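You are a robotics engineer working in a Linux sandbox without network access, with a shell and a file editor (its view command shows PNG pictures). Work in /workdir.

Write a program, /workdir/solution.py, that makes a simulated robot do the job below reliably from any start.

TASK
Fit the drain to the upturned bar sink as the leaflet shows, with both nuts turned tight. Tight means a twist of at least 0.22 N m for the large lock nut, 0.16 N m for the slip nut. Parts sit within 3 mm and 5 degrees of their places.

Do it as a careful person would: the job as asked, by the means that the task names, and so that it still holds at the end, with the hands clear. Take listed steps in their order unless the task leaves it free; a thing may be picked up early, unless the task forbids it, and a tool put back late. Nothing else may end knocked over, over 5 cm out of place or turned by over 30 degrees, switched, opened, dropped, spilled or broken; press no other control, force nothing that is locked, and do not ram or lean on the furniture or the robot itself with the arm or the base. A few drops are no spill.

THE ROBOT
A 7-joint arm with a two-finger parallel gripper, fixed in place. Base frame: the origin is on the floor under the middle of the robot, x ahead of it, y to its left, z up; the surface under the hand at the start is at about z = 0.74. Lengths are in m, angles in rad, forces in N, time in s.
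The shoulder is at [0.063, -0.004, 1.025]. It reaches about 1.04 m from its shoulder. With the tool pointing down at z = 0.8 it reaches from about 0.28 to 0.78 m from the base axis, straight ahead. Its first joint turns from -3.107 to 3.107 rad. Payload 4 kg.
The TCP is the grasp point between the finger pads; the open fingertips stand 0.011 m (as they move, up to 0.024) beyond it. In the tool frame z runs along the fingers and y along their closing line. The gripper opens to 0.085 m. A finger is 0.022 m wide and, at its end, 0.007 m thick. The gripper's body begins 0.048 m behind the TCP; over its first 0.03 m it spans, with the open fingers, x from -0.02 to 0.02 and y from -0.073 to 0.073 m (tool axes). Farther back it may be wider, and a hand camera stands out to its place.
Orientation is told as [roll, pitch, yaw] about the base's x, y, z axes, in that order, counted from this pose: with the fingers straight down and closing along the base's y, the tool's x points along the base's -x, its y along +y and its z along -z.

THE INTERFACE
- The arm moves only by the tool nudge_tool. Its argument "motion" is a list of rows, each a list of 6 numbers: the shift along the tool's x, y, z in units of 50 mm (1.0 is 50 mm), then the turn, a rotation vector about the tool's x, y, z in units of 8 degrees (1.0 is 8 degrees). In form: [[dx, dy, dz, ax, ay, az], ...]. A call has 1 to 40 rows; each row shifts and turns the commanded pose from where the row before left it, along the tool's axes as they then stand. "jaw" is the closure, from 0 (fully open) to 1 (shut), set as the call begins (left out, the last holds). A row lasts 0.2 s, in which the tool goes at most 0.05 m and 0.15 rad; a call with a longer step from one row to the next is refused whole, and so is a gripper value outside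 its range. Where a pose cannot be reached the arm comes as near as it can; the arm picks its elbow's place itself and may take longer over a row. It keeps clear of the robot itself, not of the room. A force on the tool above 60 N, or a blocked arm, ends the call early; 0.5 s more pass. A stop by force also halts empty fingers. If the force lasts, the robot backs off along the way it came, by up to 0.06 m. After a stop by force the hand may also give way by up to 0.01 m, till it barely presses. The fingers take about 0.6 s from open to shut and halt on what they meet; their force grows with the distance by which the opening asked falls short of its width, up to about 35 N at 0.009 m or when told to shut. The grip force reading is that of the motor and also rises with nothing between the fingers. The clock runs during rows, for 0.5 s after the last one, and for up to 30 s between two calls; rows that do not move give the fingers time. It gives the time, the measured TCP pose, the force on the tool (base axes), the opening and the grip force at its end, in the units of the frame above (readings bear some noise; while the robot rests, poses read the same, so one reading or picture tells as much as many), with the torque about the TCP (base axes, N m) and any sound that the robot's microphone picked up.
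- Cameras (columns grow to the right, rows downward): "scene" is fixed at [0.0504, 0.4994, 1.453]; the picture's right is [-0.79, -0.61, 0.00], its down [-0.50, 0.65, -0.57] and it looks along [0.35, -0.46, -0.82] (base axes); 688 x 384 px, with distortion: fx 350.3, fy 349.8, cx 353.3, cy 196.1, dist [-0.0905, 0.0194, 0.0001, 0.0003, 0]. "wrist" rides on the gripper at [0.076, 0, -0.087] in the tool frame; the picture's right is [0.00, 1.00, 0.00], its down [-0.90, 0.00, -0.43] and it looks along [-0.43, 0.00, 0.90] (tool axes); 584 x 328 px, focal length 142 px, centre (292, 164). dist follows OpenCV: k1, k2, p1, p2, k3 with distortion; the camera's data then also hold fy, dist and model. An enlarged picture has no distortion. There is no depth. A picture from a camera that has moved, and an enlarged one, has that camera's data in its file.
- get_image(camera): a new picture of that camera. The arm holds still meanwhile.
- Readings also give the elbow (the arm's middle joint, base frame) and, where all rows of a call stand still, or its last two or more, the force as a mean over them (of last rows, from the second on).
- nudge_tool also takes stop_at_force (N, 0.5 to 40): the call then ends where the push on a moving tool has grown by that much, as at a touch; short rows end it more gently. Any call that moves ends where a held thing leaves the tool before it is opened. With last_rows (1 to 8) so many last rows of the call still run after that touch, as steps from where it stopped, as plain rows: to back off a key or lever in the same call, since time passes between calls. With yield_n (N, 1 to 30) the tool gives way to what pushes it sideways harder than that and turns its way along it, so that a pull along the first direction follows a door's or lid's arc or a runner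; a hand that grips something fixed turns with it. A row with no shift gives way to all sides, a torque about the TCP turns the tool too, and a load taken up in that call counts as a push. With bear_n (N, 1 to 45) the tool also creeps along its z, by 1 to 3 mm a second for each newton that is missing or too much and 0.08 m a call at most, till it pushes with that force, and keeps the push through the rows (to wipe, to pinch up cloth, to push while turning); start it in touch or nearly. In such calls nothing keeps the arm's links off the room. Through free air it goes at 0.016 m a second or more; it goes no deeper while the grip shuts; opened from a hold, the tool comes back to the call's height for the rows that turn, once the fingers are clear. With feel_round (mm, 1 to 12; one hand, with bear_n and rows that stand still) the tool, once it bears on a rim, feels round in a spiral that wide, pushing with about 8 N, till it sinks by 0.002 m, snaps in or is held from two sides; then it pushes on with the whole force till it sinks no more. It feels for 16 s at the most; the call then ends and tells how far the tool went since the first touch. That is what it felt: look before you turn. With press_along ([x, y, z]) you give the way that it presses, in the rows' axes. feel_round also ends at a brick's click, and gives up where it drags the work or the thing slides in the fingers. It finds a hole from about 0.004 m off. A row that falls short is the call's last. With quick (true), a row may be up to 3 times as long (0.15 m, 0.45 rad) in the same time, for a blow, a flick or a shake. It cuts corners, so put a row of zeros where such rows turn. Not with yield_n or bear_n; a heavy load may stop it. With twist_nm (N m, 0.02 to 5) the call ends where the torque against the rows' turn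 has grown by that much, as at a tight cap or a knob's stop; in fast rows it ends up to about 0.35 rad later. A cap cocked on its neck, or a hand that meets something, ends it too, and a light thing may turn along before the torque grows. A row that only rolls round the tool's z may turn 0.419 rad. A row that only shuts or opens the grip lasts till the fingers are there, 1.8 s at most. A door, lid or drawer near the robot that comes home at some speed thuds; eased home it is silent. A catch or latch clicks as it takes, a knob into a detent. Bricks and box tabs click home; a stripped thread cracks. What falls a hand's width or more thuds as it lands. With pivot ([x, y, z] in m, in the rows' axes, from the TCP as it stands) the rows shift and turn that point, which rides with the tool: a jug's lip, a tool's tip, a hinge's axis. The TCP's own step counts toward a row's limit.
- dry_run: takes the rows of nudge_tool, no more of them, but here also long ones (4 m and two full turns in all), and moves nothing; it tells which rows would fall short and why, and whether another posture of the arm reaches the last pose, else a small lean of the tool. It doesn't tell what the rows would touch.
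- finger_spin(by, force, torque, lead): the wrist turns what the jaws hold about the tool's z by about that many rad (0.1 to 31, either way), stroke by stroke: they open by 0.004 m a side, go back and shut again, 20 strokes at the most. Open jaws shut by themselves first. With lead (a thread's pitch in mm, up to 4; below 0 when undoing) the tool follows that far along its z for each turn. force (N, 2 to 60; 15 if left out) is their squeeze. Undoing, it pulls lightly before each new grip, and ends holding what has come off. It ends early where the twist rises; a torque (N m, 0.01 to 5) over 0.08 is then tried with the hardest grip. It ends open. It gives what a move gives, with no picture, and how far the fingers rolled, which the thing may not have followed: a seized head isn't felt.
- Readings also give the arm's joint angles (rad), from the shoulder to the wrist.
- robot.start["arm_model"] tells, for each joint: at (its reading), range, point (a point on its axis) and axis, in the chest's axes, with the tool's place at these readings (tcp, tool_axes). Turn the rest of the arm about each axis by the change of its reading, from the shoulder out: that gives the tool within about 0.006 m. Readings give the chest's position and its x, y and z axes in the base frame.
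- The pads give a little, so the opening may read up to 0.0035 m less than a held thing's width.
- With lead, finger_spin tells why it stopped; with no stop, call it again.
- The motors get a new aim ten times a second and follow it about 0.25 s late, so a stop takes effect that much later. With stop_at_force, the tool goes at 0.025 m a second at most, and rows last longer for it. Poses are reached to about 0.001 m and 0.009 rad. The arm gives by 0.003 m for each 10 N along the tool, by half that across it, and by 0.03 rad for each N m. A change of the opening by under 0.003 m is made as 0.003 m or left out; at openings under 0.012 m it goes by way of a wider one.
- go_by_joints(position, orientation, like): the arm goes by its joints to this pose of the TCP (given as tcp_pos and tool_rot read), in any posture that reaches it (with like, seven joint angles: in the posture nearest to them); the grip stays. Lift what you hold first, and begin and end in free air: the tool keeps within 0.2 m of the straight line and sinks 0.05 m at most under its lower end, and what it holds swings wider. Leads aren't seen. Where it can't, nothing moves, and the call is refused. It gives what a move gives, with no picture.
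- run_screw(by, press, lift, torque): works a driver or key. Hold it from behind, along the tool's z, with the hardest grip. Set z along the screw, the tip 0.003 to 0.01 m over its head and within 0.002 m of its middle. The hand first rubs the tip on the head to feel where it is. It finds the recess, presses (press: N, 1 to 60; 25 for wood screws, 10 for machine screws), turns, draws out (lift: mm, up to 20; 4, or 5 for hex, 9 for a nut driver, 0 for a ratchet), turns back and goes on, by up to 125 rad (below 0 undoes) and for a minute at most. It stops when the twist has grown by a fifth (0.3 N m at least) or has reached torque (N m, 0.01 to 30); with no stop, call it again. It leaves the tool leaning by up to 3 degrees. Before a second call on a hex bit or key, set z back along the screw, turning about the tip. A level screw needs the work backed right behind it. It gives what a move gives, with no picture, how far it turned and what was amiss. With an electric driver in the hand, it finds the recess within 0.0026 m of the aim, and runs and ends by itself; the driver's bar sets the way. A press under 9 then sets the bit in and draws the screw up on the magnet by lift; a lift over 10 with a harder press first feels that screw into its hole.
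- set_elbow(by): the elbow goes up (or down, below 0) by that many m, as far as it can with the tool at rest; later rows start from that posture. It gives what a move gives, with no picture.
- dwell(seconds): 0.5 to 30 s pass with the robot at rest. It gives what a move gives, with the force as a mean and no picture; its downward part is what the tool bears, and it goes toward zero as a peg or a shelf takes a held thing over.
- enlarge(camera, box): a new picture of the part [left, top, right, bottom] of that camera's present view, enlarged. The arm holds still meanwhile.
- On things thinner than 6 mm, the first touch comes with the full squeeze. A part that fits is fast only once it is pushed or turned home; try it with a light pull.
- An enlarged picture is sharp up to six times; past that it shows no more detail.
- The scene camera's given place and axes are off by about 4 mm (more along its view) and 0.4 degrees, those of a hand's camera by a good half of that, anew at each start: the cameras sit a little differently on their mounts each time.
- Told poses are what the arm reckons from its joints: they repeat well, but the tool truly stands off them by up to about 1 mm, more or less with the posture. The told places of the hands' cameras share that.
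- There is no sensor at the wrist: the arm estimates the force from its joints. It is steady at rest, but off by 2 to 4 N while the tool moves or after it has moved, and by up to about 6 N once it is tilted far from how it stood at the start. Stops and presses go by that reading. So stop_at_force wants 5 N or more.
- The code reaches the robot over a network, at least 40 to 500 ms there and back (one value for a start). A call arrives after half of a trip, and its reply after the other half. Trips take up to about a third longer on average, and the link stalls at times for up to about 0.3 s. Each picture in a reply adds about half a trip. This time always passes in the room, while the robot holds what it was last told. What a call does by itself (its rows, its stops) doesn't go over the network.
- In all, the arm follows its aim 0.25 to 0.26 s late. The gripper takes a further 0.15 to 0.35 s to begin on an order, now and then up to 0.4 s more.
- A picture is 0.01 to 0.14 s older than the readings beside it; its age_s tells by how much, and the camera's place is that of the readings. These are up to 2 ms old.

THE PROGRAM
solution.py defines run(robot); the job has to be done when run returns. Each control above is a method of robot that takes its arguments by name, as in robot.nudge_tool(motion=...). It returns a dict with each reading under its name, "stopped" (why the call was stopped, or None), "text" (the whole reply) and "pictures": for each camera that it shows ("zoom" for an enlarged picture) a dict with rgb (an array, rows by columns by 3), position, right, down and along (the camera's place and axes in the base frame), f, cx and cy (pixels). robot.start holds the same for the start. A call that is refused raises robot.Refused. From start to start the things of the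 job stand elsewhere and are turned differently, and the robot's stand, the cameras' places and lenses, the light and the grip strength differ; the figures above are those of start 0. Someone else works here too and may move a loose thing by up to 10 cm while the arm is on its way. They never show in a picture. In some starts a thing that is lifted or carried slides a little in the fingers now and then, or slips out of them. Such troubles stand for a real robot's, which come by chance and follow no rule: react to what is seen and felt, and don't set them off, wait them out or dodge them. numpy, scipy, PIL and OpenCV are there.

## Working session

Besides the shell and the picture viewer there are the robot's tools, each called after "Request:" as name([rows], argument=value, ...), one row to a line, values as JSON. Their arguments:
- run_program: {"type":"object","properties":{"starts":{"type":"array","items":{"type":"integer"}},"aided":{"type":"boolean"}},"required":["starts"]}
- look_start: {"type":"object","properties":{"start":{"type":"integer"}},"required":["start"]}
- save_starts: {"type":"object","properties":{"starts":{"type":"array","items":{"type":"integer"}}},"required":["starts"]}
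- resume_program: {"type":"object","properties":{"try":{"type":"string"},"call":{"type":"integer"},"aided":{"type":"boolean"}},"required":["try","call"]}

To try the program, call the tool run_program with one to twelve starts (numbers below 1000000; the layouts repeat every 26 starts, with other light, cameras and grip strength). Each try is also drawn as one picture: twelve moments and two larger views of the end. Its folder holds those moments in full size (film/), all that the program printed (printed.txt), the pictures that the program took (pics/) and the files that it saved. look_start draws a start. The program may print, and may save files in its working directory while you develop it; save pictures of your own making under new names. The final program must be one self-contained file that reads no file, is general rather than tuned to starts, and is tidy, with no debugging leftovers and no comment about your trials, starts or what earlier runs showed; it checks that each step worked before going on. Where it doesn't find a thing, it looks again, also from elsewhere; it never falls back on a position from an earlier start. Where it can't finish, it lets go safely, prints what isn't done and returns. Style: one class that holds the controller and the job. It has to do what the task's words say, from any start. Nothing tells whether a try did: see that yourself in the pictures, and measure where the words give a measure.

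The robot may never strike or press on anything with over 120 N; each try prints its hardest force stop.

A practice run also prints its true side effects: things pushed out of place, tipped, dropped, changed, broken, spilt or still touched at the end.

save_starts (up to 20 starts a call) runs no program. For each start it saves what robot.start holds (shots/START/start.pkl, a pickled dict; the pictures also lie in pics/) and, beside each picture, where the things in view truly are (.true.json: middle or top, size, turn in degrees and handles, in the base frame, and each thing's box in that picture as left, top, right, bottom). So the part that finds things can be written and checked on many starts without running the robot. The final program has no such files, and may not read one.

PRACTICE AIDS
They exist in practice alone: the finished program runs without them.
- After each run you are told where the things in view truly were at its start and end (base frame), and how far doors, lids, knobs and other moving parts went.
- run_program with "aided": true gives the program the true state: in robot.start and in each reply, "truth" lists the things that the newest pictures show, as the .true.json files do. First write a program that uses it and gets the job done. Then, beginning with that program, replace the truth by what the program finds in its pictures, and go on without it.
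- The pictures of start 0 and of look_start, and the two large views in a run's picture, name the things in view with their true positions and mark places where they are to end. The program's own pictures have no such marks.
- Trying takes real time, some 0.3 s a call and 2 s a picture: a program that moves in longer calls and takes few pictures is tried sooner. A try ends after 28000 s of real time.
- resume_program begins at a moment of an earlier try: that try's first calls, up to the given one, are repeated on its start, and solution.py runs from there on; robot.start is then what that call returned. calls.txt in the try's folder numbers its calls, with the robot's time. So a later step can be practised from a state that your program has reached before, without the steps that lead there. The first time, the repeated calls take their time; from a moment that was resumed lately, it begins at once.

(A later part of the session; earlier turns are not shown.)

Request:
run_program(starts=[109,110,111,112,113,114,115,116,117,118,119,120])

```text
start 109: the program ran to its end; ended at 670 s after 339 calls; force stops 0; side effects: none; picture: runs/043_start109/film.png
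truly, at the start (base frame, m): rubber gasket middle [0.735, -0.115, 0.764], turned 90.0 degrees; fiber ring middle [0.645, -0.115, 0.763], turned 90.0 degrees; collared washer middle [0.577, 0.358, 0.761], turned -99.0 degrees; flanged tailpiece middle [0.568, 0.272, 0.791], turned 44.0 degrees; large lock nut middle [0.555, -0.115, 0.76], turned 90.0 degrees; slip nut middle [0.672, 0.386, 0.761], turned -85.0 degrees; leaflet middle [0.379, 0.112, 0.873], turned 92.0 degrees; upturned bar sink middle [0.645, 0.1, 0.822], turned 90.0 degrees; sink drain board middle [0.645, 0.1, 0.752], turned 90.0 degrees
truly, at the end (base frame, m): rubber gasket middle [0.644, 0.101, 0.856], turned 102.0 degrees; fiber ring middle [0.644, 0.101, 0.859], turned -170.0 degrees; flanged tailpiece middle [0.644, 0.1, 0.93], turned 2.0 degrees; large lock nut middle [0.644, 0.1, 0.866], turned 106.0 degrees; slip nut middle [0.644, 0.1, 0.89], turned -106.0 degrees; upturned bar sink middle [0.644, 0.1, 0.822], turned 89.0 degrees; sink drain board middle [0.645, 0.1, 0.752], turned 90.0 degrees; leaflet middle [0.379, 0.112, 0.873], turned 92.0 degrees
The drain is fitted and both nuts are tight.

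start 110: the program ran to its end; ended at 664 s after 324 calls; force stops 0; side effects: none; picture: runs/043_start110/film.png
truly, at the start (base frame, m): rubber gasket middle [0.515, 0.015, 0.764], turned -90.0 degrees; fiber ring middle [0.605, 0.015, 0.763], turned -90.0 degrees; collared washer middle [0.514, -0.469, 0.761], turned 116.0 degrees; flanged tailpiece middle [0.73, -0.377, 0.791], turned -114.0 degrees; large lock nut middle [0.695, 0.015, 0.76], turned -90.0 degrees; slip nut middle [0.596, -0.374, 0.761], turned -164.0 degrees; upturned bar sink middle [0.605, -0.2, 0.822], turned -90.0 degrees; sink drain board middle [0.605, -0.2, 0.752], turned -90.0 degrees
truly, at the end (base frame, m): rubber gasket middle [0.604, -0.201, 0.856], turned -111.0 degrees; fiber ring middle [0.605, -0.201, 0.859], turned 162.0 degrees; flanged tailpiece middle [0.605, -0.2, 0.93], turned -106.0 degrees; large lock nut middle [0.605, -0.201, 0.866], turned -136.0 degrees; slip nut middle [0.605, -0.201, 0.89], turned -108.0 degrees; upturned bar sink middle [0.605, -0.201, 0.822], turned -91.0 degrees; sink drain board middle [0.605, -0.2, 0.752], turned -90.0 degrees; leaflet middle [0.875, -0.168, 0.873], turned -91.0 degrees
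The drain is fitted and both nuts are tight.

start 111: the program ran to its end; ended at 720 s after 380 calls; force stops 0; side effects: none; picture: runs/043_start111/film.png
truly, at the start (base frame, m): rubber gasket middle [0.515, 0.015, 0.764], turned -90.0 degrees; fiber ring middle [0.605, 0.015, 0.763], turned -90.0 degrees; collared washer middle [0.505, -0.368, 0.761], turned -153.0 degrees; flanged tailpiece middle [0.66, -0.42, 0.791], turned -103.0 degrees; large lock nut middle [0.695, 0.015, 0.76], turned -90.0 degrees; slip nut middle [0.589, -0.389, 0.761], turned 158.0 degrees; upturned bar sink middle [0.605, -0.2, 0.822], turned -90.0 degrees
truly, at the end (base frame, m): rubber gasket middle [0.605, -0.201, 0.856], turned -109.0 degrees; fiber ring middle [0.605, -0.201, 0.859], turned 161.0 degrees; flanged tailpiece middle [0.606, -0.201, 0.93], turned -88.0 degrees; large lock nut middle [0.605, -0.2, 0.866], turned -130.0 degrees; slip nut middle [0.605, -0.2, 0.89], turned -170.0 degrees; upturned bar sink middle [0.605, -0.2, 0.822], turned -91.0 degrees; sink drain board middle [0.605, -0.2, 0.752], turned -90.0 degrees; leaflet middle [0.88, -0.2, 0.873], turned -90.0 degrees
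The drain is fitted and both nuts are tight.

start 112: the program ran to its end; ended at 806 s after 340 calls; force stops 0; side effects: none; picture: runs/043_start112/film.png
truly, at the start (base frame, m): rubber gasket middle [0.565, 0.015, 0.764], turned -90.0 degrees; fiber ring middle [0.655, 0.015, 0.763], turned -90.0 degrees; collared washer middle [0.572, -0.436, 0.761], turned -153.0 degrees; flanged tailpiece middle [0.785, -0.378, 0.791], turned 139.0 degrees; large lock nut middle [0.777, -0.016, 0.76], turned -35.0 degrees; slip nut middle [0.655, -0.415, 0.761], turned -90.0 degrees; upturned bar sink middle [0.655, -0.2, 0.822], turned -90.0 degrees
truly, at the end (base frame, m): rubber gasket middle [0.654, -0.2, 0.856], turned -111.0 degrees; fiber ring middle [0.655, -0.2, 0.859], turned 164.0 degrees; flanged tailpiece middle [0.655, -0.2, 0.93], turned 147.0 degrees; large lock nut middle [0.655, -0.2, 0.866], turned -17.0 degrees; slip nut middle [0.655, -0.2, 0.89], turned -73.0 degrees; upturned bar sink middle [0.655, -0.2, 0.822], turned -91.0 degrees; sink drain board middle [0.655, -0.2, 0.752], turned -90.0 degrees; leaflet middle [0.932, -0.208, 0.873], turned -91.0 degrees
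The drain is fitted and both nuts are tight.

start 113: the program ran to its end; ended at 850 s after 474 calls; force stops 0; side effects: none; picture: runs/043_start113/film.png
truly, at the start (base frame, m): rubber gasket middle [0.515, 0.065, 0.764], turned -90.0 degrees; fiber ring middle [0.605, 0.065, 0.763], turned -90.0 degrees; collared washer middle [0.496, -0.316, 0.761], turned -52.0 degrees; flanged tailpiece middle [0.732, -0.36, 0.791], turned -115.0 degrees; large lock nut middle [0.74, 0.049, 0.76], turned 1.0 degrees; slip nut middle [0.652, -0.373, 0.761], turned 2.0 degrees
truly, at the end (base frame, m): rubber gasket middle [0.606, -0.15, 0.856], turned -107.0 degrees; fiber ring middle [0.605, -0.151, 0.859], turned 167.0 degrees; flanged tailpiece middle [0.605, -0.151, 0.93], turned -103.0 degrees; large lock nut middle [0.606, -0.151, 0.866], turned -41.0 degrees; slip nut middle [0.606, -0.151, 0.89], turned -1.0 degrees; upturned bar sink middle [0.606, -0.151, 0.822], turned -91.0 degrees; sink drain board middle [0.606, -0.151, 0.752], turned -90.0 degrees; leaflet middle [0.881, -0.174, 0.873], turned -90.0 degrees
The drain is fitted and both nuts are tight.

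start 114: the program ran to its end; ended at 706 s after 349 calls; force stops 0; side effects: none; picture: runs/043_start114/film.png
truly, at the start (base frame, m): rubber gasket middle [0.735, -0.015, 0.764], turned 90.0 degrees; fiber ring middle [0.645, -0.015, 0.763], turned 90.0 degrees; collared washer middle [0.552, 0.472, 0.761], turned 107.0 degrees; flanged tailpiece middle [0.555, 0.415, 0.791], turned 90.0 degrees; large lock nut middle [0.569, 0.017, 0.76], turned -176.0 degrees; slip nut middle [0.712, 0.413, 0.761], turned 84.0 degrees; leaflet middle [0.368, 0.212, 0.873], turned 90.0 degrees; upturned bar sink middle [0.645, 0.2, 0.822], turned 90.0 degrees; sink drain board middle [0.645, 0.2, 0.752], turned 90.0 degrees
truly, at the end (base frame, m): rubber gasket middle [0.645, 0.201, 0.856], turned 104.0 degrees; flanged tailpiece middle [0.645, 0.201, 0.93], turned 69.0 degrees; large lock nut middle [0.646, 0.201, 0.866], turned 168.0 degrees; slip nut middle [0.712, 0.413, 0.761], turned 84.0 degrees; upturned bar sink middle [0.646, 0.201, 0.822], turned 89.0 degrees; sink drain board middle [0.645, 0.2, 0.752], turned 90.0 degrees; scrap tray middle [0.65, 0.645, 0.753], turned 90.0 degrees; leaflet middle [0.368, 0.212, 0.873], turned 90.0 degrees
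Trouble with the slip nut: the slip nut is no longer where it was.
Trouble with the slip nut: the slip nut is no longer where it was.
Trouble with the slip nut: the slip nut is no longer where it was.
Trouble with the slip nut: the slip nut is no longer where it was.
Trouble with the slip nut: the slip nut is no longer where it was.
Trouble with the slip nut: the slip nut is no longer where it was.
Trouble with the slip nut: the slip nut is no longer where it was.
Trouble with the slip nut: the slip nut is no longer where it was.
Stopped: the slip nut could not be fitted. Not done: slip nut

start 115: the program ran to its end; ended at 708 s after 344 calls; force stops 0; side effects: none; picture: runs/043_start115/film.png
truly, at the start (base frame, m): rubber gasket middle [0.515, 0.065, 0.764], turned -90.0 degrees; fiber ring middle [0.605, 0.065, 0.763], turned -90.0 degrees; collared washer middle [0.691, -0.405, 0.761], turned 73.0 degrees; flanged tailpiece middle [0.694, -0.323, 0.791], turned 60.0 degrees; large lock nut middle [0.695, 0.065, 0.76], turned -90.0 degrees; slip nut middle [0.591, -0.408, 0.761], turned 115.0 degrees; upturned bar sink middle [0.605, -0.15, 0.822], turned -90.0 degrees
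truly, at the end (base frame, m): rubber gasket middle [0.605, -0.15, 0.856], turned -107.0 degrees; fiber ring middle [0.604, -0.149, 0.859], turned 167.0 degrees; flanged tailpiece middle [0.604, -0.15, 0.93], turned 78.0 degrees; large lock nut middle [0.604, -0.15, 0.866], turned -135.0 degrees; slip nut middle [0.604, -0.15, 0.89], turned 139.0 degrees; upturned bar sink middle [0.604, -0.15, 0.822], turned -91.0 degrees; sink drain board middle [0.605, -0.151, 0.752], turned -90.0 degrees; leaflet middle [0.884, -0.201, 0.873], turned -91.0 degrees
The drain is fitted and both nuts are tight.

start 116: the program ran to its end; ended at 767 s after 409 calls; force stops 0; side effects: none; picture: runs/043_start116/film.png
truly, at the start (base frame, m): rubber gasket middle [0.515, -0.035, 0.764], turned -90.0 degrees; fiber ring middle [0.605, -0.035, 0.763], turned -90.0 degrees; collared washer middle [0.515, -0.465, 0.761], turned -90.0 degrees; flanged tailpiece middle [0.663, -0.443, 0.791], turned 44.0 degrees; large lock nut middle [0.695, -0.035, 0.76], turned -90.0 degrees; slip nut middle [0.595, -0.525, 0.761], turned 71.0 degrees; upturned bar sink middle [0.605, -0.25, 0.822], turned -90.0 degrees; sink drain board middle [0.605, -0.25, 0.752], turned -90.0 degrees
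truly, at the end (base frame, m): rubber gasket middle [0.604, -0.25, 0.856], turned -114.0 degrees; fiber ring middle [0.605, -0.25, 0.859], turned -33.0 degrees; flanged tailpiece middle [0.604, -0.25, 0.93], turned 55.0 degrees; large lock nut middle [0.605, -0.25, 0.866], turned -100.0 degrees; slip nut middle [0.605, -0.25, 0.89], turned 90.0 degrees; upturned bar sink middle [0.605, -0.25, 0.822], turned -91.0 degrees; sink drain board middle [0.605, -0.25, 0.752], turned -90.0 degrees; leaflet middle [0.879, -0.257, 0.873], turned -88.0 degrees
The drain is fitted and both nuts are tight.

start 117: the program ran to its end; ended at 784 s after 347 calls; force stops 0; side effects: none; picture: runs/043_start117/film.png
truly, at the start (base frame, m): rubber gasket middle [0.515, -0.035, 0.764], turned -90.0 degrees; fiber ring middle [0.605, -0.035, 0.763], turned -90.0 degrees; collared washer middle [0.521, -0.481, 0.761], turned -135.0 degrees; flanged tailpiece middle [0.746, -0.408, 0.791], turned 179.0 degrees; large lock nut middle [0.69, -0.057, 0.76], turned -23.0 degrees; slip nut middle [0.585, -0.49, 0.761], turned 2.0 degrees
truly, at the end (base frame, m): rubber gasket middle [0.604, -0.25, 0.856], turned -116.0 degrees; fiber ring middle [0.604, -0.25, 0.859], turned 157.0 degrees; flanged tailpiece middle [0.605, -0.25, 0.93], turned 177.0 degrees; large lock nut middle [0.605, -0.25, 0.866], turned -77.0 degrees; slip nut middle [0.605, -0.25, 0.89], turned 50.0 degrees; upturned bar sink middle [0.605, -0.25, 0.822], turned -91.0 degrees; sink drain board middle [0.605, -0.25, 0.752], turned -90.0 degrees; leaflet middle [0.884, -0.256, 0.873], turned -89.0 degrees
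The drain is fitted and both nuts are tight.

start 118: the program ran to its end; ended at 696 s after 350 calls; force stops 0; side effects: none; picture: runs/043_start118/film.png
truly, at the start (base frame, m): rubber gasket middle [0.515, -0.085, 0.764], turned -90.0 degrees; fiber ring middle [0.605, -0.085, 0.763], turned -90.0 degrees; collared washer middle [0.602, -0.462, 0.761], turned 92.0 degrees; flanged tailpiece middle [0.68, -0.472, 0.791], turned -167.0 degrees; large lock nut middle [0.726, -0.116, 0.76], turned -109.0 degrees; slip nut middle [0.63, -0.6, 0.757], turned 145.0 degrees
truly, at the end (base frame, m): rubber gasket middle [0.605, -0.301, 0.856], turned -121.0 degrees; fiber ring middle [0.605, -0.3, 0.859], turned -38.0 degrees; flanged tailpiece middle [0.605, -0.3, 0.93], turned -136.0 degrees; large lock nut middle [0.605, -0.301, 0.866], turned -93.0 degrees; slip nut middle [0.605, -0.301, 0.89], turned 166.0 degrees; upturned bar sink middle [0.605, -0.301, 0.822], turned -91.0 degrees; sink drain board middle [0.605, -0.3, 0.752], turned -90.0 degrees; leaflet middle [0.877, -0.316, 0.873], turned -89.0 degrees
The drain is fitted and both nuts are tight.

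start 119: the program ran to its end; ended at 831 s after 457 calls; force stops 0; side effects: none; picture: runs/043_start119/film.png
truly, at the start (base frame, m): rubber gasket middle [0.565, 0.015, 0.764], turned -90.0 degrees; fiber ring middle [0.655, 0.015, 0.763], turned -90.0 degrees; collared washer middle [0.591, -0.362, 0.761], turned 84.0 degrees; flanged tailpiece middle [0.745, -0.415, 0.791], turned -90.0 degrees; large lock nut middle [0.745, 0.015, 0.76], turned -90.0 degrees; slip nut middle [0.596, -0.487, 0.761], turned 54.0 degrees; upturned bar sink middle [0.655, -0.2, 0.822], turned -90.0 degrees
truly, at the end (base frame, m): rubber gasket middle [0.655, -0.201, 0.856], turned -111.0 degrees; fiber ring middle [0.655, -0.201, 0.859], turned 163.0 degrees; flanged tailpiece middle [0.655, -0.2, 0.93], turned -77.0 degrees; large lock nut middle [0.655, -0.2, 0.866], turned -142.0 degrees; slip nut middle [0.655, -0.2, 0.89], turned 79.0 degrees; upturned bar sink middle [0.655, -0.2, 0.822], turned -91.0 degrees; sink drain board middle [0.655, -0.2, 0.752], turned -90.0 degrees; leaflet middle [0.924, -0.297, 0.873], turned -93.0 degrees
Trouble with the lock nut: the lock nut is no longer where it was.
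The drain is fitted and both nuts are tight.

start 120: the program ran to its end; ended at 714 s after 362 calls; force stops 0; side effects: none; picture: runs/043_start120/film.png
truly, at the start (base frame, m): rubber gasket middle [0.368, -0.672, 0.764], turned 45.0 degrees; fiber ring middle [0.304, -0.608, 0.763], turned 45.0 degrees; collared washer middle [0.687, -0.282, 0.761], turned -180.0 degrees; flanged tailpiece middle [0.529, -0.274, 0.791], turned 138.0 degrees; large lock nut middle [0.235, -0.51, 0.76], turned 131.0 degrees; slip nut middle [0.592, -0.316, 0.761], turned 148.0 degrees; leaflet middle [0.272, -0.247, 0.873], turned 45.0 degrees; upturned bar sink middle [0.456, -0.456, 0.822], turned 45.0 degrees; sink drain board middle [0.456, -0.456, 0.752], turned 45.0 degrees
truly, at the end (base frame, m): rubber gasket middle [0.456, -0.455, 0.856], turned 41.0 degrees; fiber ring middle [0.456, -0.456, 0.859], turned 131.0 degrees; flanged tailpiece middle [0.457, -0.455, 0.93], turned 100.0 degrees; large lock nut middle [0.456, -0.456, 0.866], turned 146.0 degrees; slip nut middle [0.456, -0.456, 0.89], turned 96.0 degrees; upturned bar sink middle [0.456, -0.456, 0.822], turned 44.0 degrees; sink drain board middle [0.456, -0.456, 0.752], turned 45.0 degrees; leaflet middle [0.272, -0.247, 0.873], turned 45.0 degrees
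Trouble with the slip nut: the slip nut is no longer where it was.
The drain is fitted and both nuts are tight.
```

```bash
cd /workdir; ls runs/043_start114/pics | tail -42 | tr '\n' ' '; cat runs/043_start114/pics/$(ls runs/043_start114/pics | grep json | tail -1); echo; tail -32 runs/043_start114/calls.txt | tr '\n' ';'
```

```text
273_zoom.json 273_zoom.png 276_zoom.json 276_zoom.png 278_zoom.json 278_zoom.png 280_zoom.json 280_zoom.png 290_zoom.json 290_zoom.png 298_zoom.json 298_zoom.png 303_zoom.json 303_zoom.png 311_zoom.json 311_zoom.png 316_zoom.json 316_zoom.png 324_zoom.json 324_zoom.png 328_zoom.json 328_zoom.png 337_zoom.json 337_zoom.png 341_zoom.json 341_zoom.png 350_zoom.json 350_zoom.png 354_zoom.json 354_zoom.png 362_zoom.json 362_zoom.png 367_zoom.json 367_zoom.png 375_zoom.json 375_zoom.png 379_zoom.json 379_zoom.png 388_zoom.json 388_zoom.png 392_zoom.json 392_zoom.png {"position": [0.7539, 0.438, 0.9176], "right": [0.5347, -0.8451, -0.0012], "down": [-0.8308, -0.5259, 0.1824], "along": [-0.1548, -0.0965, -0.9832], "f": 746.6, "cx": 293.8, "cy": 84.9, "age_s": 0.045}
318 644.1 s nudge_tool;319 644.2 s enlarge;320 647.0 s nudge_tool;321 648.8 s nudge_tool;322 651.2 s nudge_tool;323 651.3 s enlarge;324 654.3 s nudge_tool;325 656.7 s nudge_tool;326 658.3 s nudge_tool;327 662.5 s go_by_joints;328 663.5 s nudge_tool;329 664.9 s nudge_tool;330 668.7 s nudge_tool;331 668.8 s enlarge;332 671.9 s nudge_tool;333 673.8 s nudge_tool;334 676.2 s nudge_tool;335 676.3 s enlarge;336 679.1 s nudge_tool;337 681.5 s nudge_tool;338 683.2 s nudge_tool;339 687.3 s go_by_joints;340 688.3 s nudge_tool;341 689.7 s nudge_tool;342 693.5 s nudge_tool;343 693.7 s enlarge;344 696.6 s nudge_tool;345 698.4 s nudge_tool;346 700.8 s nudge_tool;347 701.0 s enlarge;348 703.8 s nudge_tool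;349 706.2 s nudge_tool;
```

```bash
cd /workdir && python3 - <<'EOF'
import cv2,numpy as np
ims=[cv2.imread('runs/043_start114/pics/%d_zoom.png'%n) for n in (298,303,316,392)]
cv2.imwrite('tmp/a.png',np.vstack([np.hstack(ims[:2]),np.hstack(ims[2:])]))
EOF
```

```text
(no output)
```

View /workdir/tmp/a.png

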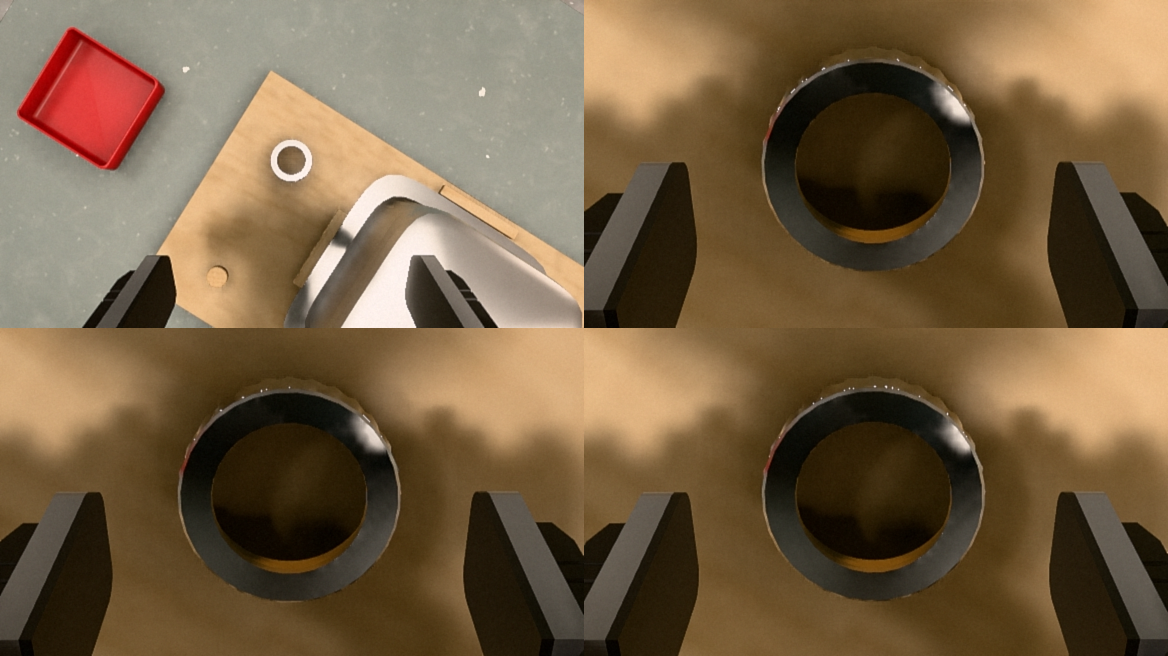

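```bash
cd /workdir && ls && wc -l src/*.py && cat src/head.py src/parts.py && cat tmp/off.py
```

```text
__pycache__
base.py
build.sh
core.py
e1.py
e2.py
motion.py
pics
runs
shots
solution.py
src
start0
tmp
   95 src/dev.py
   84 src/head.py
  343 src/job.py
  109 src/moving.py
   75 src/parts.py
   86 src/room.py
  199 src/vision.py
  991 total
"""Fit the drain to the upturned bar sink: gasket, fiber ring, lock nut, washer, tailpiece, slip nut.

Every part is a solid of revolution, and is measured by fitting its edges to pictures from the
hand's camera. A part's pose is (centre, axis); the tool's is (position, axes as columns).
"""
from types import SimpleNamespace

import cv2
import numpy as np
from scipy.spatial.transform import Rotation

MM = 0.001
UP = np.array([0.0, 0.0, 1.0])


def unit(v):
    return v / np.linalg.norm(v, axis=-1, keepdims=True)


def turn(vector):
    return Rotation.from_rotvec(vector).as_matrix()


def tilt(start, end):
    """The shortest rotation that takes one unit vector to another."""
    normal = np.cross(start, end)
    sine = np.linalg.norm(normal)
    return turn(normal / max(sine, 1e-9) * np.arctan2(sine, start @ end))


def slant(axis):
    """A unit vector's angle from the vertical, in degrees."""
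    return np.degrees(np.arccos(np.clip(axis[2], -1, 1)))


def leaning(degrees, count):
    """Unit vectors that lean from the vertical by these angles, each toward so many sides."""
    return [turn(side * UP) @ turn([0, np.radians(angle), 0]) @ UP
            for angle in degrees for side in np.arange(count if angle else 1) * 2 * np.pi / count]


def wrap(angle):
    return (angle + np.pi) % (2 * np.pi) - np.pi


def grid(*axes):
    return np.stack(np.meshgrid(*axes), -1).reshape(-1, len(axes))


def span(half, step):
    count = int(round(half / step))
    return np.arange(-count, count + 1) * step


def attitude(heading, lean=0.0):
    """Tool axes with the camera's side toward the heading and the fingers leaning that way."""
    return turn(heading * UP) @ turn([0, -lean, 0]) @ np.diag([1.0, -1.0, -1.0])


def bearing(point):
    return np.arctan2(point[1] - SHOULDER[1], point[0] - SHOULDER[0])


def heading_of(R):
    """The heading of tool axes, told from the fingers' closing line."""
    return np.arctan2(R[0, 1], -R[1, 1])


def turned_part(name, profile, **traits):
    """A solid of revolution from its (radius, height) corners in mm, listed anticlockwise."""
    corners = np.array(profile, float)
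    height = corners[:, 1].max()
    corners[:, 1] -= height / 2
    ahead = unit(np.roll(corners, -1, 0) - corners)
    normals = np.stack([ahead[:, 1], -ahead[:, 0]], 1)
    outward = unit(normals + np.roll(normals, 1, 0))
    section = np.zeros((1200, 500), np.uint8)
    cv2.fillPoly(section, [np.round(corners * 10 + [0, 600]).astype(np.int32)], 1)
    rims = corners[:, 0] > 0
    return SimpleNamespace(name=name, corners=corners[rims] * MM, outward=outward[rims], section=section > 0,
                           face=corners[corners[:, 1] == height / 2, 0].mean() * MM,
                           height=height * MM, radius=corners[:, 0].max() * MM, **traits)


# The robot.
SHOULDER = np.array([0.06, 0.0, 1.025])
WRIST_TO_TCP = 0.309
WRIST_REACH = 0.725
CAMERA_AT = np.array([0.076, 0.0, -0.087])
CAMERA_AXES = np.array([[0, 1, 0], [-0.9026, 0, -0.4305], [-0.4305, 0, 0.9026]])
CAMERA_PLUMB = 0.445  # the lean at which the hand's camera looks straight down
SIGHT_STEPS = 0.3 * MM + 0.09 * np.linspace(0, 1, 48) ** 2

# Heights of the table, the board on it and the sink on that, and a height at which the hand clears them all.
TABLE = 0.74
BOARD = TABLE + 0.014
SINK = BOARD + 0.1
TRAVEL = SINK + 0.17
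RAIL = 8 * MM
BOARD_HALF = np.array([0.29, 0.145])
WING = 0.225  # from the drain to the middle of either end of the board, where the parts lie
PITCH = 2 * MM
TIGHT = 0.45  # N m: twice what the lock nut needs, as the reading is noisy
WIND_UP = 0.018  # rad: the arm gives by that much under such a twist
STROKE = 1.5  # how far the hand swings to either side as it turns a nut

# For each part, in mm: the heights above its foot at which the fingertips may end (best first), the height
# at which the pads bear, its width there, how much narrower the jaws are asked to go, and the heights above
# the sink at which its foot first meets the assembly and at which it is home. To count as seen, it has to
# show at least a share of its outline, and the tint that tells it from parts of like shape.
DRAIN = turned_part(
    "drain", [(0, 0), (23, 0), (23, 19), (21.8, 22), (19, 22.5), (19, 35), (17.8, 37), (13.4, 37), (13.4, 22), (0, 22)],
    least=0.5)
GASKET = turned_part(
    "rubber gasket",
    [(24.3, 0), (28.8, 0), (29.5, 0.7), (29.5, 3.2), (28.8, 4), (24.3, 4), (23.5, 3.1), (23.6, 0.7)],
    tips=(-4, -2, -0.5), bears=2, width=8, squeeze=2, meets=37, home=0,
    least=0.36, tint=lambda r, g, b: max(r, g, b) < 0.55)
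FIBER_RING = turned_part(
    "fiber ring", [(23.8, 0), (29, 0), (29.45, 1.4), (29.35, 2), (23.5, 2), (23.6, 0.4)],
    tips=(-6.5, -4, -2), bears=1, width=58.8, squeeze=3, meets=22, home=4,
    least=0.45, tint=lambda r, g, b: r > 1.55 * g)
LOCK_NUT = turned_part(
    "lock nut", [(24.5, 0), (28.6, 0), (28.5, 12), (24.5, 12), (23.5, 11), (23.5, 1)],
    tips=(2, 4, 6), bears=7, width=57, squeeze=9, meets=22, home=5.7,
    least=0.52, tint=lambda r, g, b: 0.4 < r < 1.55 * g and b < 0.97 * g)
WASHER = turned_part(
    "collared washer", [(10.3, 0), (12, 0), (13.1, 1.2), (13.1, 6), (18, 6), (18.55, 6.6), (18.55, 7.4), (18, 8),
                        (13.1, 8), (13.1, 12.8), (12, 14), (10.3, 14)],
    tips=(3.5, 5), bears=7, width=36.8, squeeze=9, meets=37, home=31,
    least=0.45, tint=lambda r, g, b: b > 1.2 * r)
TAILPIECE = turned_part(
    "tailpiece", [(13.4, 0), (18.4, 0), (18.5, 1.7), (16, 2), (16, 75), (13.4, 75)],
    tips=(40, 50), bears=55, width=31, squeeze=9, meets=45, home=39,
    least=0.5, tint=lambda r, g, b: 0.7 * r < b < 1.4 * r)
SLIP_NUT = turned_part(
    "slip nut", [(20.5, 0), (23.7, 0), (23.5, 14.3), (22.85, 15), (16.4, 15), (16.4, 12.5), (19.5, 12.5), (19.5, 1)],
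    tips=(3.5, 5.5, 7.5), bears=9, width=47.6, squeeze=9, meets=114, home=28.5,
    least=0.52, tint=lambda r, g, b: 0.7 * r < b < 1.6 * r)
ORDER = (GASKET, FIBER_RING, LOCK_NUT, WASHER, TAILPIECE, SLIP_NUT)
RINGS, NUTS = (GASKET, FIBER_RING), (LOCK_NUT, SLIP_NUT)


class DrainFitter:
    """The controller and the job. A step that goes wrong raises RuntimeError."""

    def __init__(self, robot):
        self.robot = robot
        self.mishaps = RuntimeError, robot.Refused
        self.note(robot.start)
        self.aim = self.p, self.R
        self.mount = np.zeros(6)  # the camera's shift and turn from its told place, in tool axes
        self.middle = None        # the point on the floor under the drain
        self.board_axes = None
        self.loose = {}           # name: (part, pose) for things that lie about
        self.fixtures = []        # blocks, rails and peg on the board: (centre, axis, radius, half length)
        self.fitted = []          # (part, pose) for the drain and what sits on it
        self.held = None

import sys,pickle,glob,time; sys.path.insert(0,'/workdir')
from core import *
import core
PARTS={p.name:p for p in (DRAIN,*ORDER)}
TN={'rubber gasket':'rubber gasket','fiber ring':'fiber ring','lock nut':'large lock nut','collared washer':'collared washer','tailpiece':'flanged tailpiece','slip nut':'slip nut'}
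def load(f):
    d=pickle.load(open(f,'rb')); o=DrainFitter.__new__(DrainFitter); o.p,o.R,o.gap=d['p'],d['R'],d['gap']; o.mount=d.get('mount',np.zeros(6)); o.middle=d.get('middle'); o.board_axes=d.get('board_axes'); o.loose={}; o.fixtures=[]
    w=o.view_of(d['pic']); w.raw=d['pic']['rgb']; w.truth=d['truth']; return o,w
def fits(run):
    out=[]
    with open(run+'/fits.pkl','rb') as f:
        while True:
            try: out.append(pickle.load(f))
            except EOFError: return out
def draw(o,w,things,text='',k=1.5):
    im=cv2.resize(np.ascontiguousarray(w.raw[:,:,::-1]),None,fx=k,fy=k,interpolation=cv2.INTER_CUBIC)
    for part,pose,others in things:
        P,T=o.outline(w,part,pose,others,40); P=P[o.in_sight(w,P)]
        for u in o.project(w,P): cv2.circle(im,tuple(np.round((u*k+(k-1)/2)*8).astype(int).tolist()),7,(255,0,255),-1,cv2.LINE_AA,3)
    cv2.putText(im,text,(int(k*125),18),0,0.55,(0,255,255),2); return im
def sheet(out,ims,cols,crop=True):
    ims=[i[:,int(i.shape[1]*.2):int(i.shape[1]*.8)] for i in ims] if crop else list(ims)
    while len(ims)%cols: ims.append(np.zeros_like(ims[0]))
    cv2.imwrite(out,np.vstack([np.hstack(ims[i:i+cols]) for i in range(0,len(ims),cols)]))
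```

```bash
cd /workdir && cat src/vision.py
```

```text
    # ---------------------------------------------------------------- seeing

    @staticmethod
    def project(view, points):
        seen = (points - view.eye) @ view.axes.T
        return view.centre + view.f * seen[..., :2] / np.maximum(seen[..., 2:], 0.01)

    @staticmethod
    def sample(image, pixels):
        """Bilinear samples of an image at a 2-d array of pixel positions; zero outside it."""
        return cv2.remap(image, pixels.astype(np.float32), None, cv2.INTER_LINEAR)

    def view_of(self, picture):
        """A picture with its corrected camera, its gradients, and its thin edges as vectors of doubled angle."""
        smooth = cv2.GaussianBlur(picture["rgb"].astype(np.float32), (0, 0), 0.8)
        gx, gy = (cv2.Sobel(smooth, cv2.CV_32F, *order) / 8 for order in ((1, 0), (0, 1)))
        thin = cv2.Canny((gx * 16).astype(np.int16), (gy * 16).astype(np.int16), 24, 48, L2gradient=True)
        doubled = np.stack([(gx ** 2 - gy ** 2).sum(2), 2 * (gx * gy).sum(2)], -1)
        axes = np.array([picture["right"], picture["down"], picture["along"]])
        return SimpleNamespace(rgb=smooth, gx=gx, gy=gy, lines=unit(doubled + 1e-6) * (thin > 0)[..., None],
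                               eye=picture["position"] + self.R @ self.mount[:3],
                               axes=axes @ turn(self.R @ self.mount[3:]).T, f=picture["f"],
                               centre=np.array([picture["cx"], picture["cy"]]), p=self.p, R=self.R, gap=self.gap)

    def look(self, point, half):
        """An enlarged picture that shows half a width around a point."""
        lens = self.robot.start["pictures"]["wrist"]
        seen = CAMERA_AXES @ (self.R.T @ (point - self.p) - CAMERA_AT)
        size = np.array(lens["rgb"].shape[1::-1])
        extent = min(lens["f"] * half / max(seen[2], 0.03), size[1] / 2)
        middle = np.clip(size / 2 + lens["f"] * seen[:2] / max(seen[2], 0.03), extent, size - extent)
        box = [*np.maximum(middle - extent, 0).tolist(), *np.minimum(middle + extent, size).tolist()]
        return self.view_of(self.robot.enlarge(camera="wrist", box=box)["pictures"]["zoom"])

    @staticmethod
    def within(part, pose, points):
        offset = points - pose[0]
        z = offset @ pose[1]
        r = np.sqrt(np.maximum((offset ** 2).sum(-1) - z ** 2, 0))
        return part.section[np.clip(z * 1e4 + 600.5, 0, 1199).astype(int), np.minimum(r * 1e4 + 0.5, 499).astype(int)]

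    def outline(self, view, part, pose, others=(), count=60):
        """Points and tangents of those edges of a part that neither it nor the others hide."""
        centre, axis = pose
        frame = tilt(UP, axis)
        eye = frame.T @ (view.eye - centre)
        index, angle = grid(np.arange(len(part.corners)), np.arange(count) * 2 * np.pi / count).T
        profile = np.hstack([part.corners, part.outward])[index.astype(int)]
        flank = np.zeros(len(angle), bool)
        for (r, low), (same, high) in zip(part.corners, part.corners[1:]):
            if r == same and high - low > 0.03 and np.hypot(*eye[:2]) > 1.3 * r:
                z, side = grid(np.linspace(low, high, count // 2), [-1, 1]).T
                profile = np.vstack([profile, np.stack([0 * z + r, z, 0 * z + 1, 0 * z], 1)])
                angle = np.append(angle, np.arctan2(eye[1], eye[0]) + side * np.arccos(r / np.hypot(*eye[:2])))
                flank = np.append(flank, side != 0)
        radial = np.stack([np.cos(angle), np.sin(angle), 0 * angle], 1) @ frame.T
        points = centre + profile[:, :1] * radial + profile[:, 1:2] * axis
        tangents = np.where(flank[:, None], axis, np.cross(axis, radial))
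        clear = points + 0.2 * MM * (profile[:, 2:3] * radial + profile[:, 3:] * axis)
        rays = clear[:, None] + unit(view.eye - clear)[:, None] * SIGHT_STEPS[:, None]
        hidden = np.any([self.within(*thing, rays).any(1) for thing in [(part, pose), *others]], 0)
        return points[~hidden], tangents[~hidden]

    def in_sight(self, view, points):
        """Which points lie inside the picture and not behind a finger."""
        pixels = self.project(view, points)
        visible = ((pixels > 3) & (pixels < np.array(view.rgb.shape[1::-1]) - 4)).all(1)
        eye, ends = (view.eye - view.p) @ view.R, (points - view.p) @ view.R
        for side in (-1, 1):
            inner = view.gap / 2 - 0.5 * MM
            box = np.array([[-0.012, side * inner, -0.06], [0.012, side * (inner + 0.012), self.tip(view.gap)]])
            cuts = (box[:, None] - eye) / (ends - eye + 1e-9)
            visible &= cuts.min(0).max(1) > np.minimum(cuts.max(0).min(1), 1)
        return visible

    def normals(self, view, points, tangents):
        along = unit(self.project(view, points + tangents * MM) - self.project(view, points) + 1e-9)
        return along[:, ::-1] * [-1, 1]

    def agreement(self, view, points, tangents, shifts, tolerance):
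        """For each shift of an outline, the share of it that lies on picture edges running its way."""
        if len(points) < 20:
            return np.zeros(len(shifts))
        blur = max(0.8, tolerance * view.f / ((points.mean(0) - view.eye) @ view.axes[2]))
        lines = cv2.GaussianBlur(view.lines, (0, 0), blur) * (2.5 * blur)
        nx, ny = self.normals(view, points, tangents).T
        doubled = np.stack([nx ** 2 - ny ** 2, 2 * nx * ny], 1)
        scores = []
        for some in np.array_split(shifts, len(shifts) // 4000 + 1):
            found = self.sample(lines, self.project(view, points + some[:, None]))
            scores.append(np.clip((found * doubled).sum(2), -0.5, 1).mean(1))
        return np.concatenate(scores)

    def nearest_edges(self, view, points, normals, window):
        """Distance in pixels along each normal to the likeliest picture edge, and whether there is one."""
        steps = np.linspace(-window, window, 25)
        pixels = self.project(view, points)[:, None] + steps[:, None] * normals[:, None]
        gx, gy = self.sample(view.gx, pixels), self.sample(view.gy, pixels)
        across = np.linalg.norm(gx * normals[:, None, :1] + gy * normals[:, None, 1:], axis=2)
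        square = across ** 2 > 0.85 * (gx ** 2 + gy ** 2).sum(2)
        before, here, after = across[:, :-2], across[:, 1:-1], across[:, 2:]
        peak = (here >= before) & (here > after) & (here > 2) & square[:, 1:-1]
        merit = peak * np.sqrt(here) * np.exp(-2 * (steps[1:-1] / window) ** 2)
        best = np.arange(len(points)), merit.argmax(1)
        vertex = 0.5 * (before - after)[best] / np.minimum((before - 2 * here + after)[best], -1e-6)
        return steps[1:-1][best[1]] + np.clip(vertex, -0.5, 0.5) * (steps[1] - steps[0]), peak[best]

    def refine(self, view, part, pose, others=(), upright=False):
        """Fit a part's pose to the picture's edges. Gives the pose and the share of the outline that was found."""
        centre, axis = pose
        pixel = ((centre - view.eye) @ view.axes[2]) / view.f
        stiffness = np.diag([1e4] * 3 + [1e10 if upright else 30.0] * 3)
        for window in (1.5, 1.5, 1.0, 1.0, 0.7, 0.6, 0.6):
            points, tangents = self.outline(view, part, (centre, axis), others, count=90)
            visible = self.in_sight(view, points)
            if visible.sum() < max(30, len(points) / 2):
                return pose, 0.0
            points, normals = points[visible], self.normals(view, points, tangents)[visible]
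            window = max(window * MM / pixel, 2.0)
            miss, found = self.nearest_edges(view, points, normals, window)
            pixels = self.project(view, points)
            slide = np.stack([((self.project(view, points + d) - pixels) * normals).sum(1)
                              for d in np.eye(3) * 1e-5], 1) / 1e-5
            jacobian = np.hstack([slide, np.cross(points - centre, slide)])
            step = np.zeros(6)
            for _ in range(3):
                weighted = jacobian.T * found / (1 + ((miss - jacobian @ step) / (0.25 * window)) ** 2)
                step = np.linalg.solve(weighted @ jacobian + stiffness, weighted @ miss)
            centre, axis = centre + step[:3], turn(step[3:]) @ axis
        close = np.exp(-((miss - jacobian @ step) / max(1.0, 0.3 * MM / pixel)) ** 2)
        return (centre, axis), np.mean(found * close)

    def locate(self, view, part, guesses, slack, others=(), upright=False):
        """A part's pose within some slack of the best of several guesses, or None if it isn't there."""
        sight = tilt(UP, unit(view.eye - guesses[0][0]))
        shifts = grid(span(slack, 0.7 * MM), span(slack, 0.7 * MM), span(slack, 4 * MM)) @ sight.T
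        ranked = []
        for centre, axis in guesses:
            scores = self.agreement(view, *self.outline(view, part, (centre, axis), others, count=36), shifts, 0.5 * MM)
            ranked.append((scores.max(), (centre + shifts[scores.argmax()], axis)))
        ranked.sort(key=lambda entry: -entry[0])
        pose, share = max((self.refine(view, part, guess, others, upright) for _, guess in ranked[:6]),
                          key=lambda fit: fit[1])
        return pose if share > part.least else None

    def has_tint(self, view, part, pose):
        centre, axis = pose
        ring = np.array(leaning([90], 24)) @ tilt(UP, axis).T
        face = self.sample(view.rgb, self.project(view, centre + part.height / 2 * axis + part.face * ring[None]))
        return part.tint(*(np.median(face[0], 0) + 1) / np.median(view.rgb))

    def search(self, view, part, around, axes=(UP,)):
        """Likely poses of a part that lies anywhere in the surroundings of a place, as (share found, pose)."""
        places, scores, tried = [], [], []
        for axis in axes:
            rest = part.height / 2 * abs(axis[2]) + part.radius * np.hypot(*axis[:2])
            rest += RAIL if part in RINGS else 0
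            for tile in around + grid(span(0.16, 0.08), span(0.16, 0.08), [0]):
                spots = tile + grid(span(0.04, 2 * MM), span(0.04, 2 * MM), [0])
                spots[:, 2] = self.support(spots) + rest
                centre = spots[len(spots) // 2]
                outline = self.outline(view, part, (centre, axis), count=20)
                rating = self.agreement(view, *outline, spots - centre, 1.2 * MM)
                best = np.argsort(rating)[-60:]
                places.extend(spots[best])
                scores.extend(rating[best])
                tried.extend([axis] * len(best))
        places, scores, fits = np.array(places), np.array(scores), []
        for _ in range(8):
            best = scores.argmax()
            scores[np.linalg.norm(places - places[best], axis=1) < 0.012] = -1
            pose, share = self.refine(view, part, (places[best], tried[best]), upright=len(axes) == 1)
            if share > part.least and np.linalg.norm(pose[0] - places[best]) < 0.02 and self.has_tint(view, part, pose):
                sight, rest = pose[0] - view.eye, places[best][2] - self.support(places[best])
                for level in (SINK, BOARD, TABLE):
                    centre = view.eye + sight * (level + rest - view.eye[2]) / sight[2]
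                    if self.support(centre) >= level:
                        break
                fits.append((share, (centre, pose[1])))
        return fits

    def find_board(self, view):
        """The middle and the axes of the likeliest outline of the board with the sink's rim on it."""
        points, tangents = [], []
        for half in (BOARD_HALF, np.array([0.125, 0.125])):
            for along, across in ((0, 1), (1, 0)):
                for place, side in grid(span(half[along] - 0.02, 0.025), [-1, 1]):
                    points.append(place * np.eye(3)[along] + side * half[across] * np.eye(3)[across])
                    tangents.append(np.eye(3)[along])
        middle, angle = self.p * [1, 1, 0] + 0.15 * self.R[:, 0] * [1, 1, 0], 0.0
        for half, step, swing in ((0.5, 0.008, np.pi / 2), (0.016, 0.002, 0.06)):
            shifts, ranked = grid(span(half, step), span(half, step), [0]), []
            for guess in angle + span(swing, 5 * step):
                axes = turn(guess * UP)
                scores = self.agreement(view, middle + BOARD * UP + points @ axes.T, tangents @ axes.T, shifts, step)
                ranked.append((scores.max(), middle + shifts[scores.argmax()], guess))
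            _, middle, angle = max(ranked, key=lambda entry: entry[0])
        return middle, turn(angle * UP)
```

```bash
cd /workdir && cat src/room.py
```

```text
    # ---------------------------------------------------------------- keeping clear

    def hand(self, gap):
        """The hand as balls (x, y, z, radius) in tool axes."""
        tip, shut = self.tip(gap), 1 - gap / 0.085
        finger = grid(span(0.011, 0.0055), gap / 2 + np.array([0, 0.007]), tip - np.array([0, 0.012, 0.028]), [0])
        link = np.linspace([0.008, gap / 2 + 0.017, tip - 0.045, 0.012],
                           [0.008, 0.062 - 0.007 * shut, -0.085 + 0.02 * shut, 0.012], 4)
        side = np.vstack([finger, link, link * [-1, 1, 1, 1], [[0.06, 0.035, -0.15, 0.02]]])
        palm = grid(span(0.02, 0.01), span(0.03, 0.01), [-0.048], [0])
        body = grid([0], [0], np.linspace(-0.12, -0.31, 6), [0.046])
        boxes = [[0.085, 0, -0.095, 0.022], [-0.045, 0, -0.108, 0.025]]
        return np.vstack([side, side * [1, -1, 1, 1], palm, body, boxes])

    def on_board(self, points):
        """Distances from the drain along and across the board."""
        return abs((points - self.middle) @ self.board_axes)[..., :2]

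    def support(self, points):
        """The height of what a thing would lie on at these places."""
        flat = self.on_board(points)
        return np.select([(flat < 0.1).all(-1), (flat < BOARD_HALF).all(-1)], [SINK, BOARD], TABLE)

    @staticmethod
    def from_box(excess):
        """Distance from a convex solid, given by how far points lie beyond each of its bounds."""
        excess = np.stack(excess, -1)
        return np.linalg.norm(np.maximum(excess, 0), axis=-1) + np.minimum(excess.max(-1), 0)

    def clearance(self, balls, radii, things, cylinders=(), leaflet_sides=(-1, 1)):
        """Least distance of each set of balls from the sink, the leaflet, and the things and cylinders given."""
        flat, z = self.on_board(balls), balls[..., 2]
        distances = [self.from_box([self.from_box([flat[..., 0] - 0.075, flat[..., 1] - 0.075]) - 0.033, z - SINK])]
        for side in leaflet_sides:
            across = side * (balls - self.middle) @ self.board_axes[:, 1]
            distances.append(self.from_box([0.94 * (0.168 - across) + 0.34 * (z - TABLE), z - TABLE - 0.27,
                                            flat[..., 0] - 0.28, across - 0.38]))
        for centre, axis, radius, half in [*cylinders, *((*pose, part.radius, part.height / 2) for part, pose in things)]:
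            along = (balls - centre) @ axis
            distances.append(self.from_box([np.linalg.norm(balls - centre - along[..., None] * axis, axis=-1) - radius,
                                            abs(along) - half]))
        return (np.min(distances, 0) - radii).min(-1)

    def plan_grip(self, part, pose, shunned, spare=14):
        """The grip on a lying part that best suits the arm's reach and the room around it.

        The gasket is pinched by its wall. In a ring's last and shallowest grip the fingertips bear on what
        it lies on; the thin fiber ring would slip under flat tips there, so it is taken with leaning corners.
        """
        centre, axis = pose
        frame, opening = tilt(UP, axis), (part.width + spare) * MM
        beside = (-25.2 * MM, 25.2 * MM) if part is GASKET else (0,)
        choices = grid(span(1.9, 0.1), np.radians(np.arange(0, 51, 5)), np.arange(len(part.tips)), beside)
        shallow = (part in RINGS) & (choices[:, 2] == len(part.tips) - 1)
        by_corner = shallow & (part is FIBER_RING)
        grips = []
        for (swing, lean, level, side), corner in zip(choices, by_corner):
            R = frame @ attitude(bearing(centre) + swing, lean)
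            tips = part.tips[int(level)]
            bears = max(part.bears, tips + 1)
            pads = centre + (bears * MM - part.height / 2) * axis + R @ [0.0105 * corner, side, 0]
            grips.append((pads - (self.tip(part.width * MM) - (bears - tips) * MM / np.cos(lean)) * R[:, 2], R))
        p, R = (np.array(column) for column in zip(*grips))
        hand = np.vstack([self.hand(opening), self.hand(part.width * MM)])
        borne = p + shallow[:, None] * (1.5 - part.tips[-1]) * MM * UP
        balls = borne[:, None] + hand[:, :3] @ R.transpose(0, 2, 1)
        across = (centre - self.middle) @ self.board_axes[:, 1]
        things = [thing for thing in [*self.loose.values(), *self.fitted] if thing[0] is not part]
        room = self.clearance(balls, hand[:, 3], things, self.fixtures,
                              [side for side in (-1, 1) if side * across < 0.16])
        floor = (balls[..., 2] - hand[:, 3] - self.support(balls)).min(1)
        reach = np.linalg.norm(p + 0.04 * UP - WRIST_TO_TCP * R[..., 2] - SHOULDER, axis=1)
        swing, lean, level, _ = choices.T
        cost = (0.3 * swing ** 2 + 4 * lean + level ** 2 + 4 * np.exp(-room / (4 * MM))
                + np.exp((reach - WRIST_REACH) / 0.012)
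                + 0.3 * (1 - R[..., 1] @ self.R[:, 1]) + 5 * np.linalg.norm((p - self.p)[:, :2], axis=1))
        for earlier in shunned:
            cost += 0.5 * (abs(R[..., 1] @ earlier[:, 1]) > 0.93)
        cost[(room < MM) | (floor < 0.5 * MM) | (reach > WRIST_REACH) | (by_corner & (lean < 0.3))] = np.inf
        if np.isinf(cost.min()):
            if spare > 6:
                return self.plan_grip(part, pose, shunned, 6)
            raise RuntimeError(f"the hand cannot get at the {part.name}")
        best = cost.argmin()
        return SimpleNamespace(p=p[best], R=R[best], lean=lean[best], opening=opening)
```

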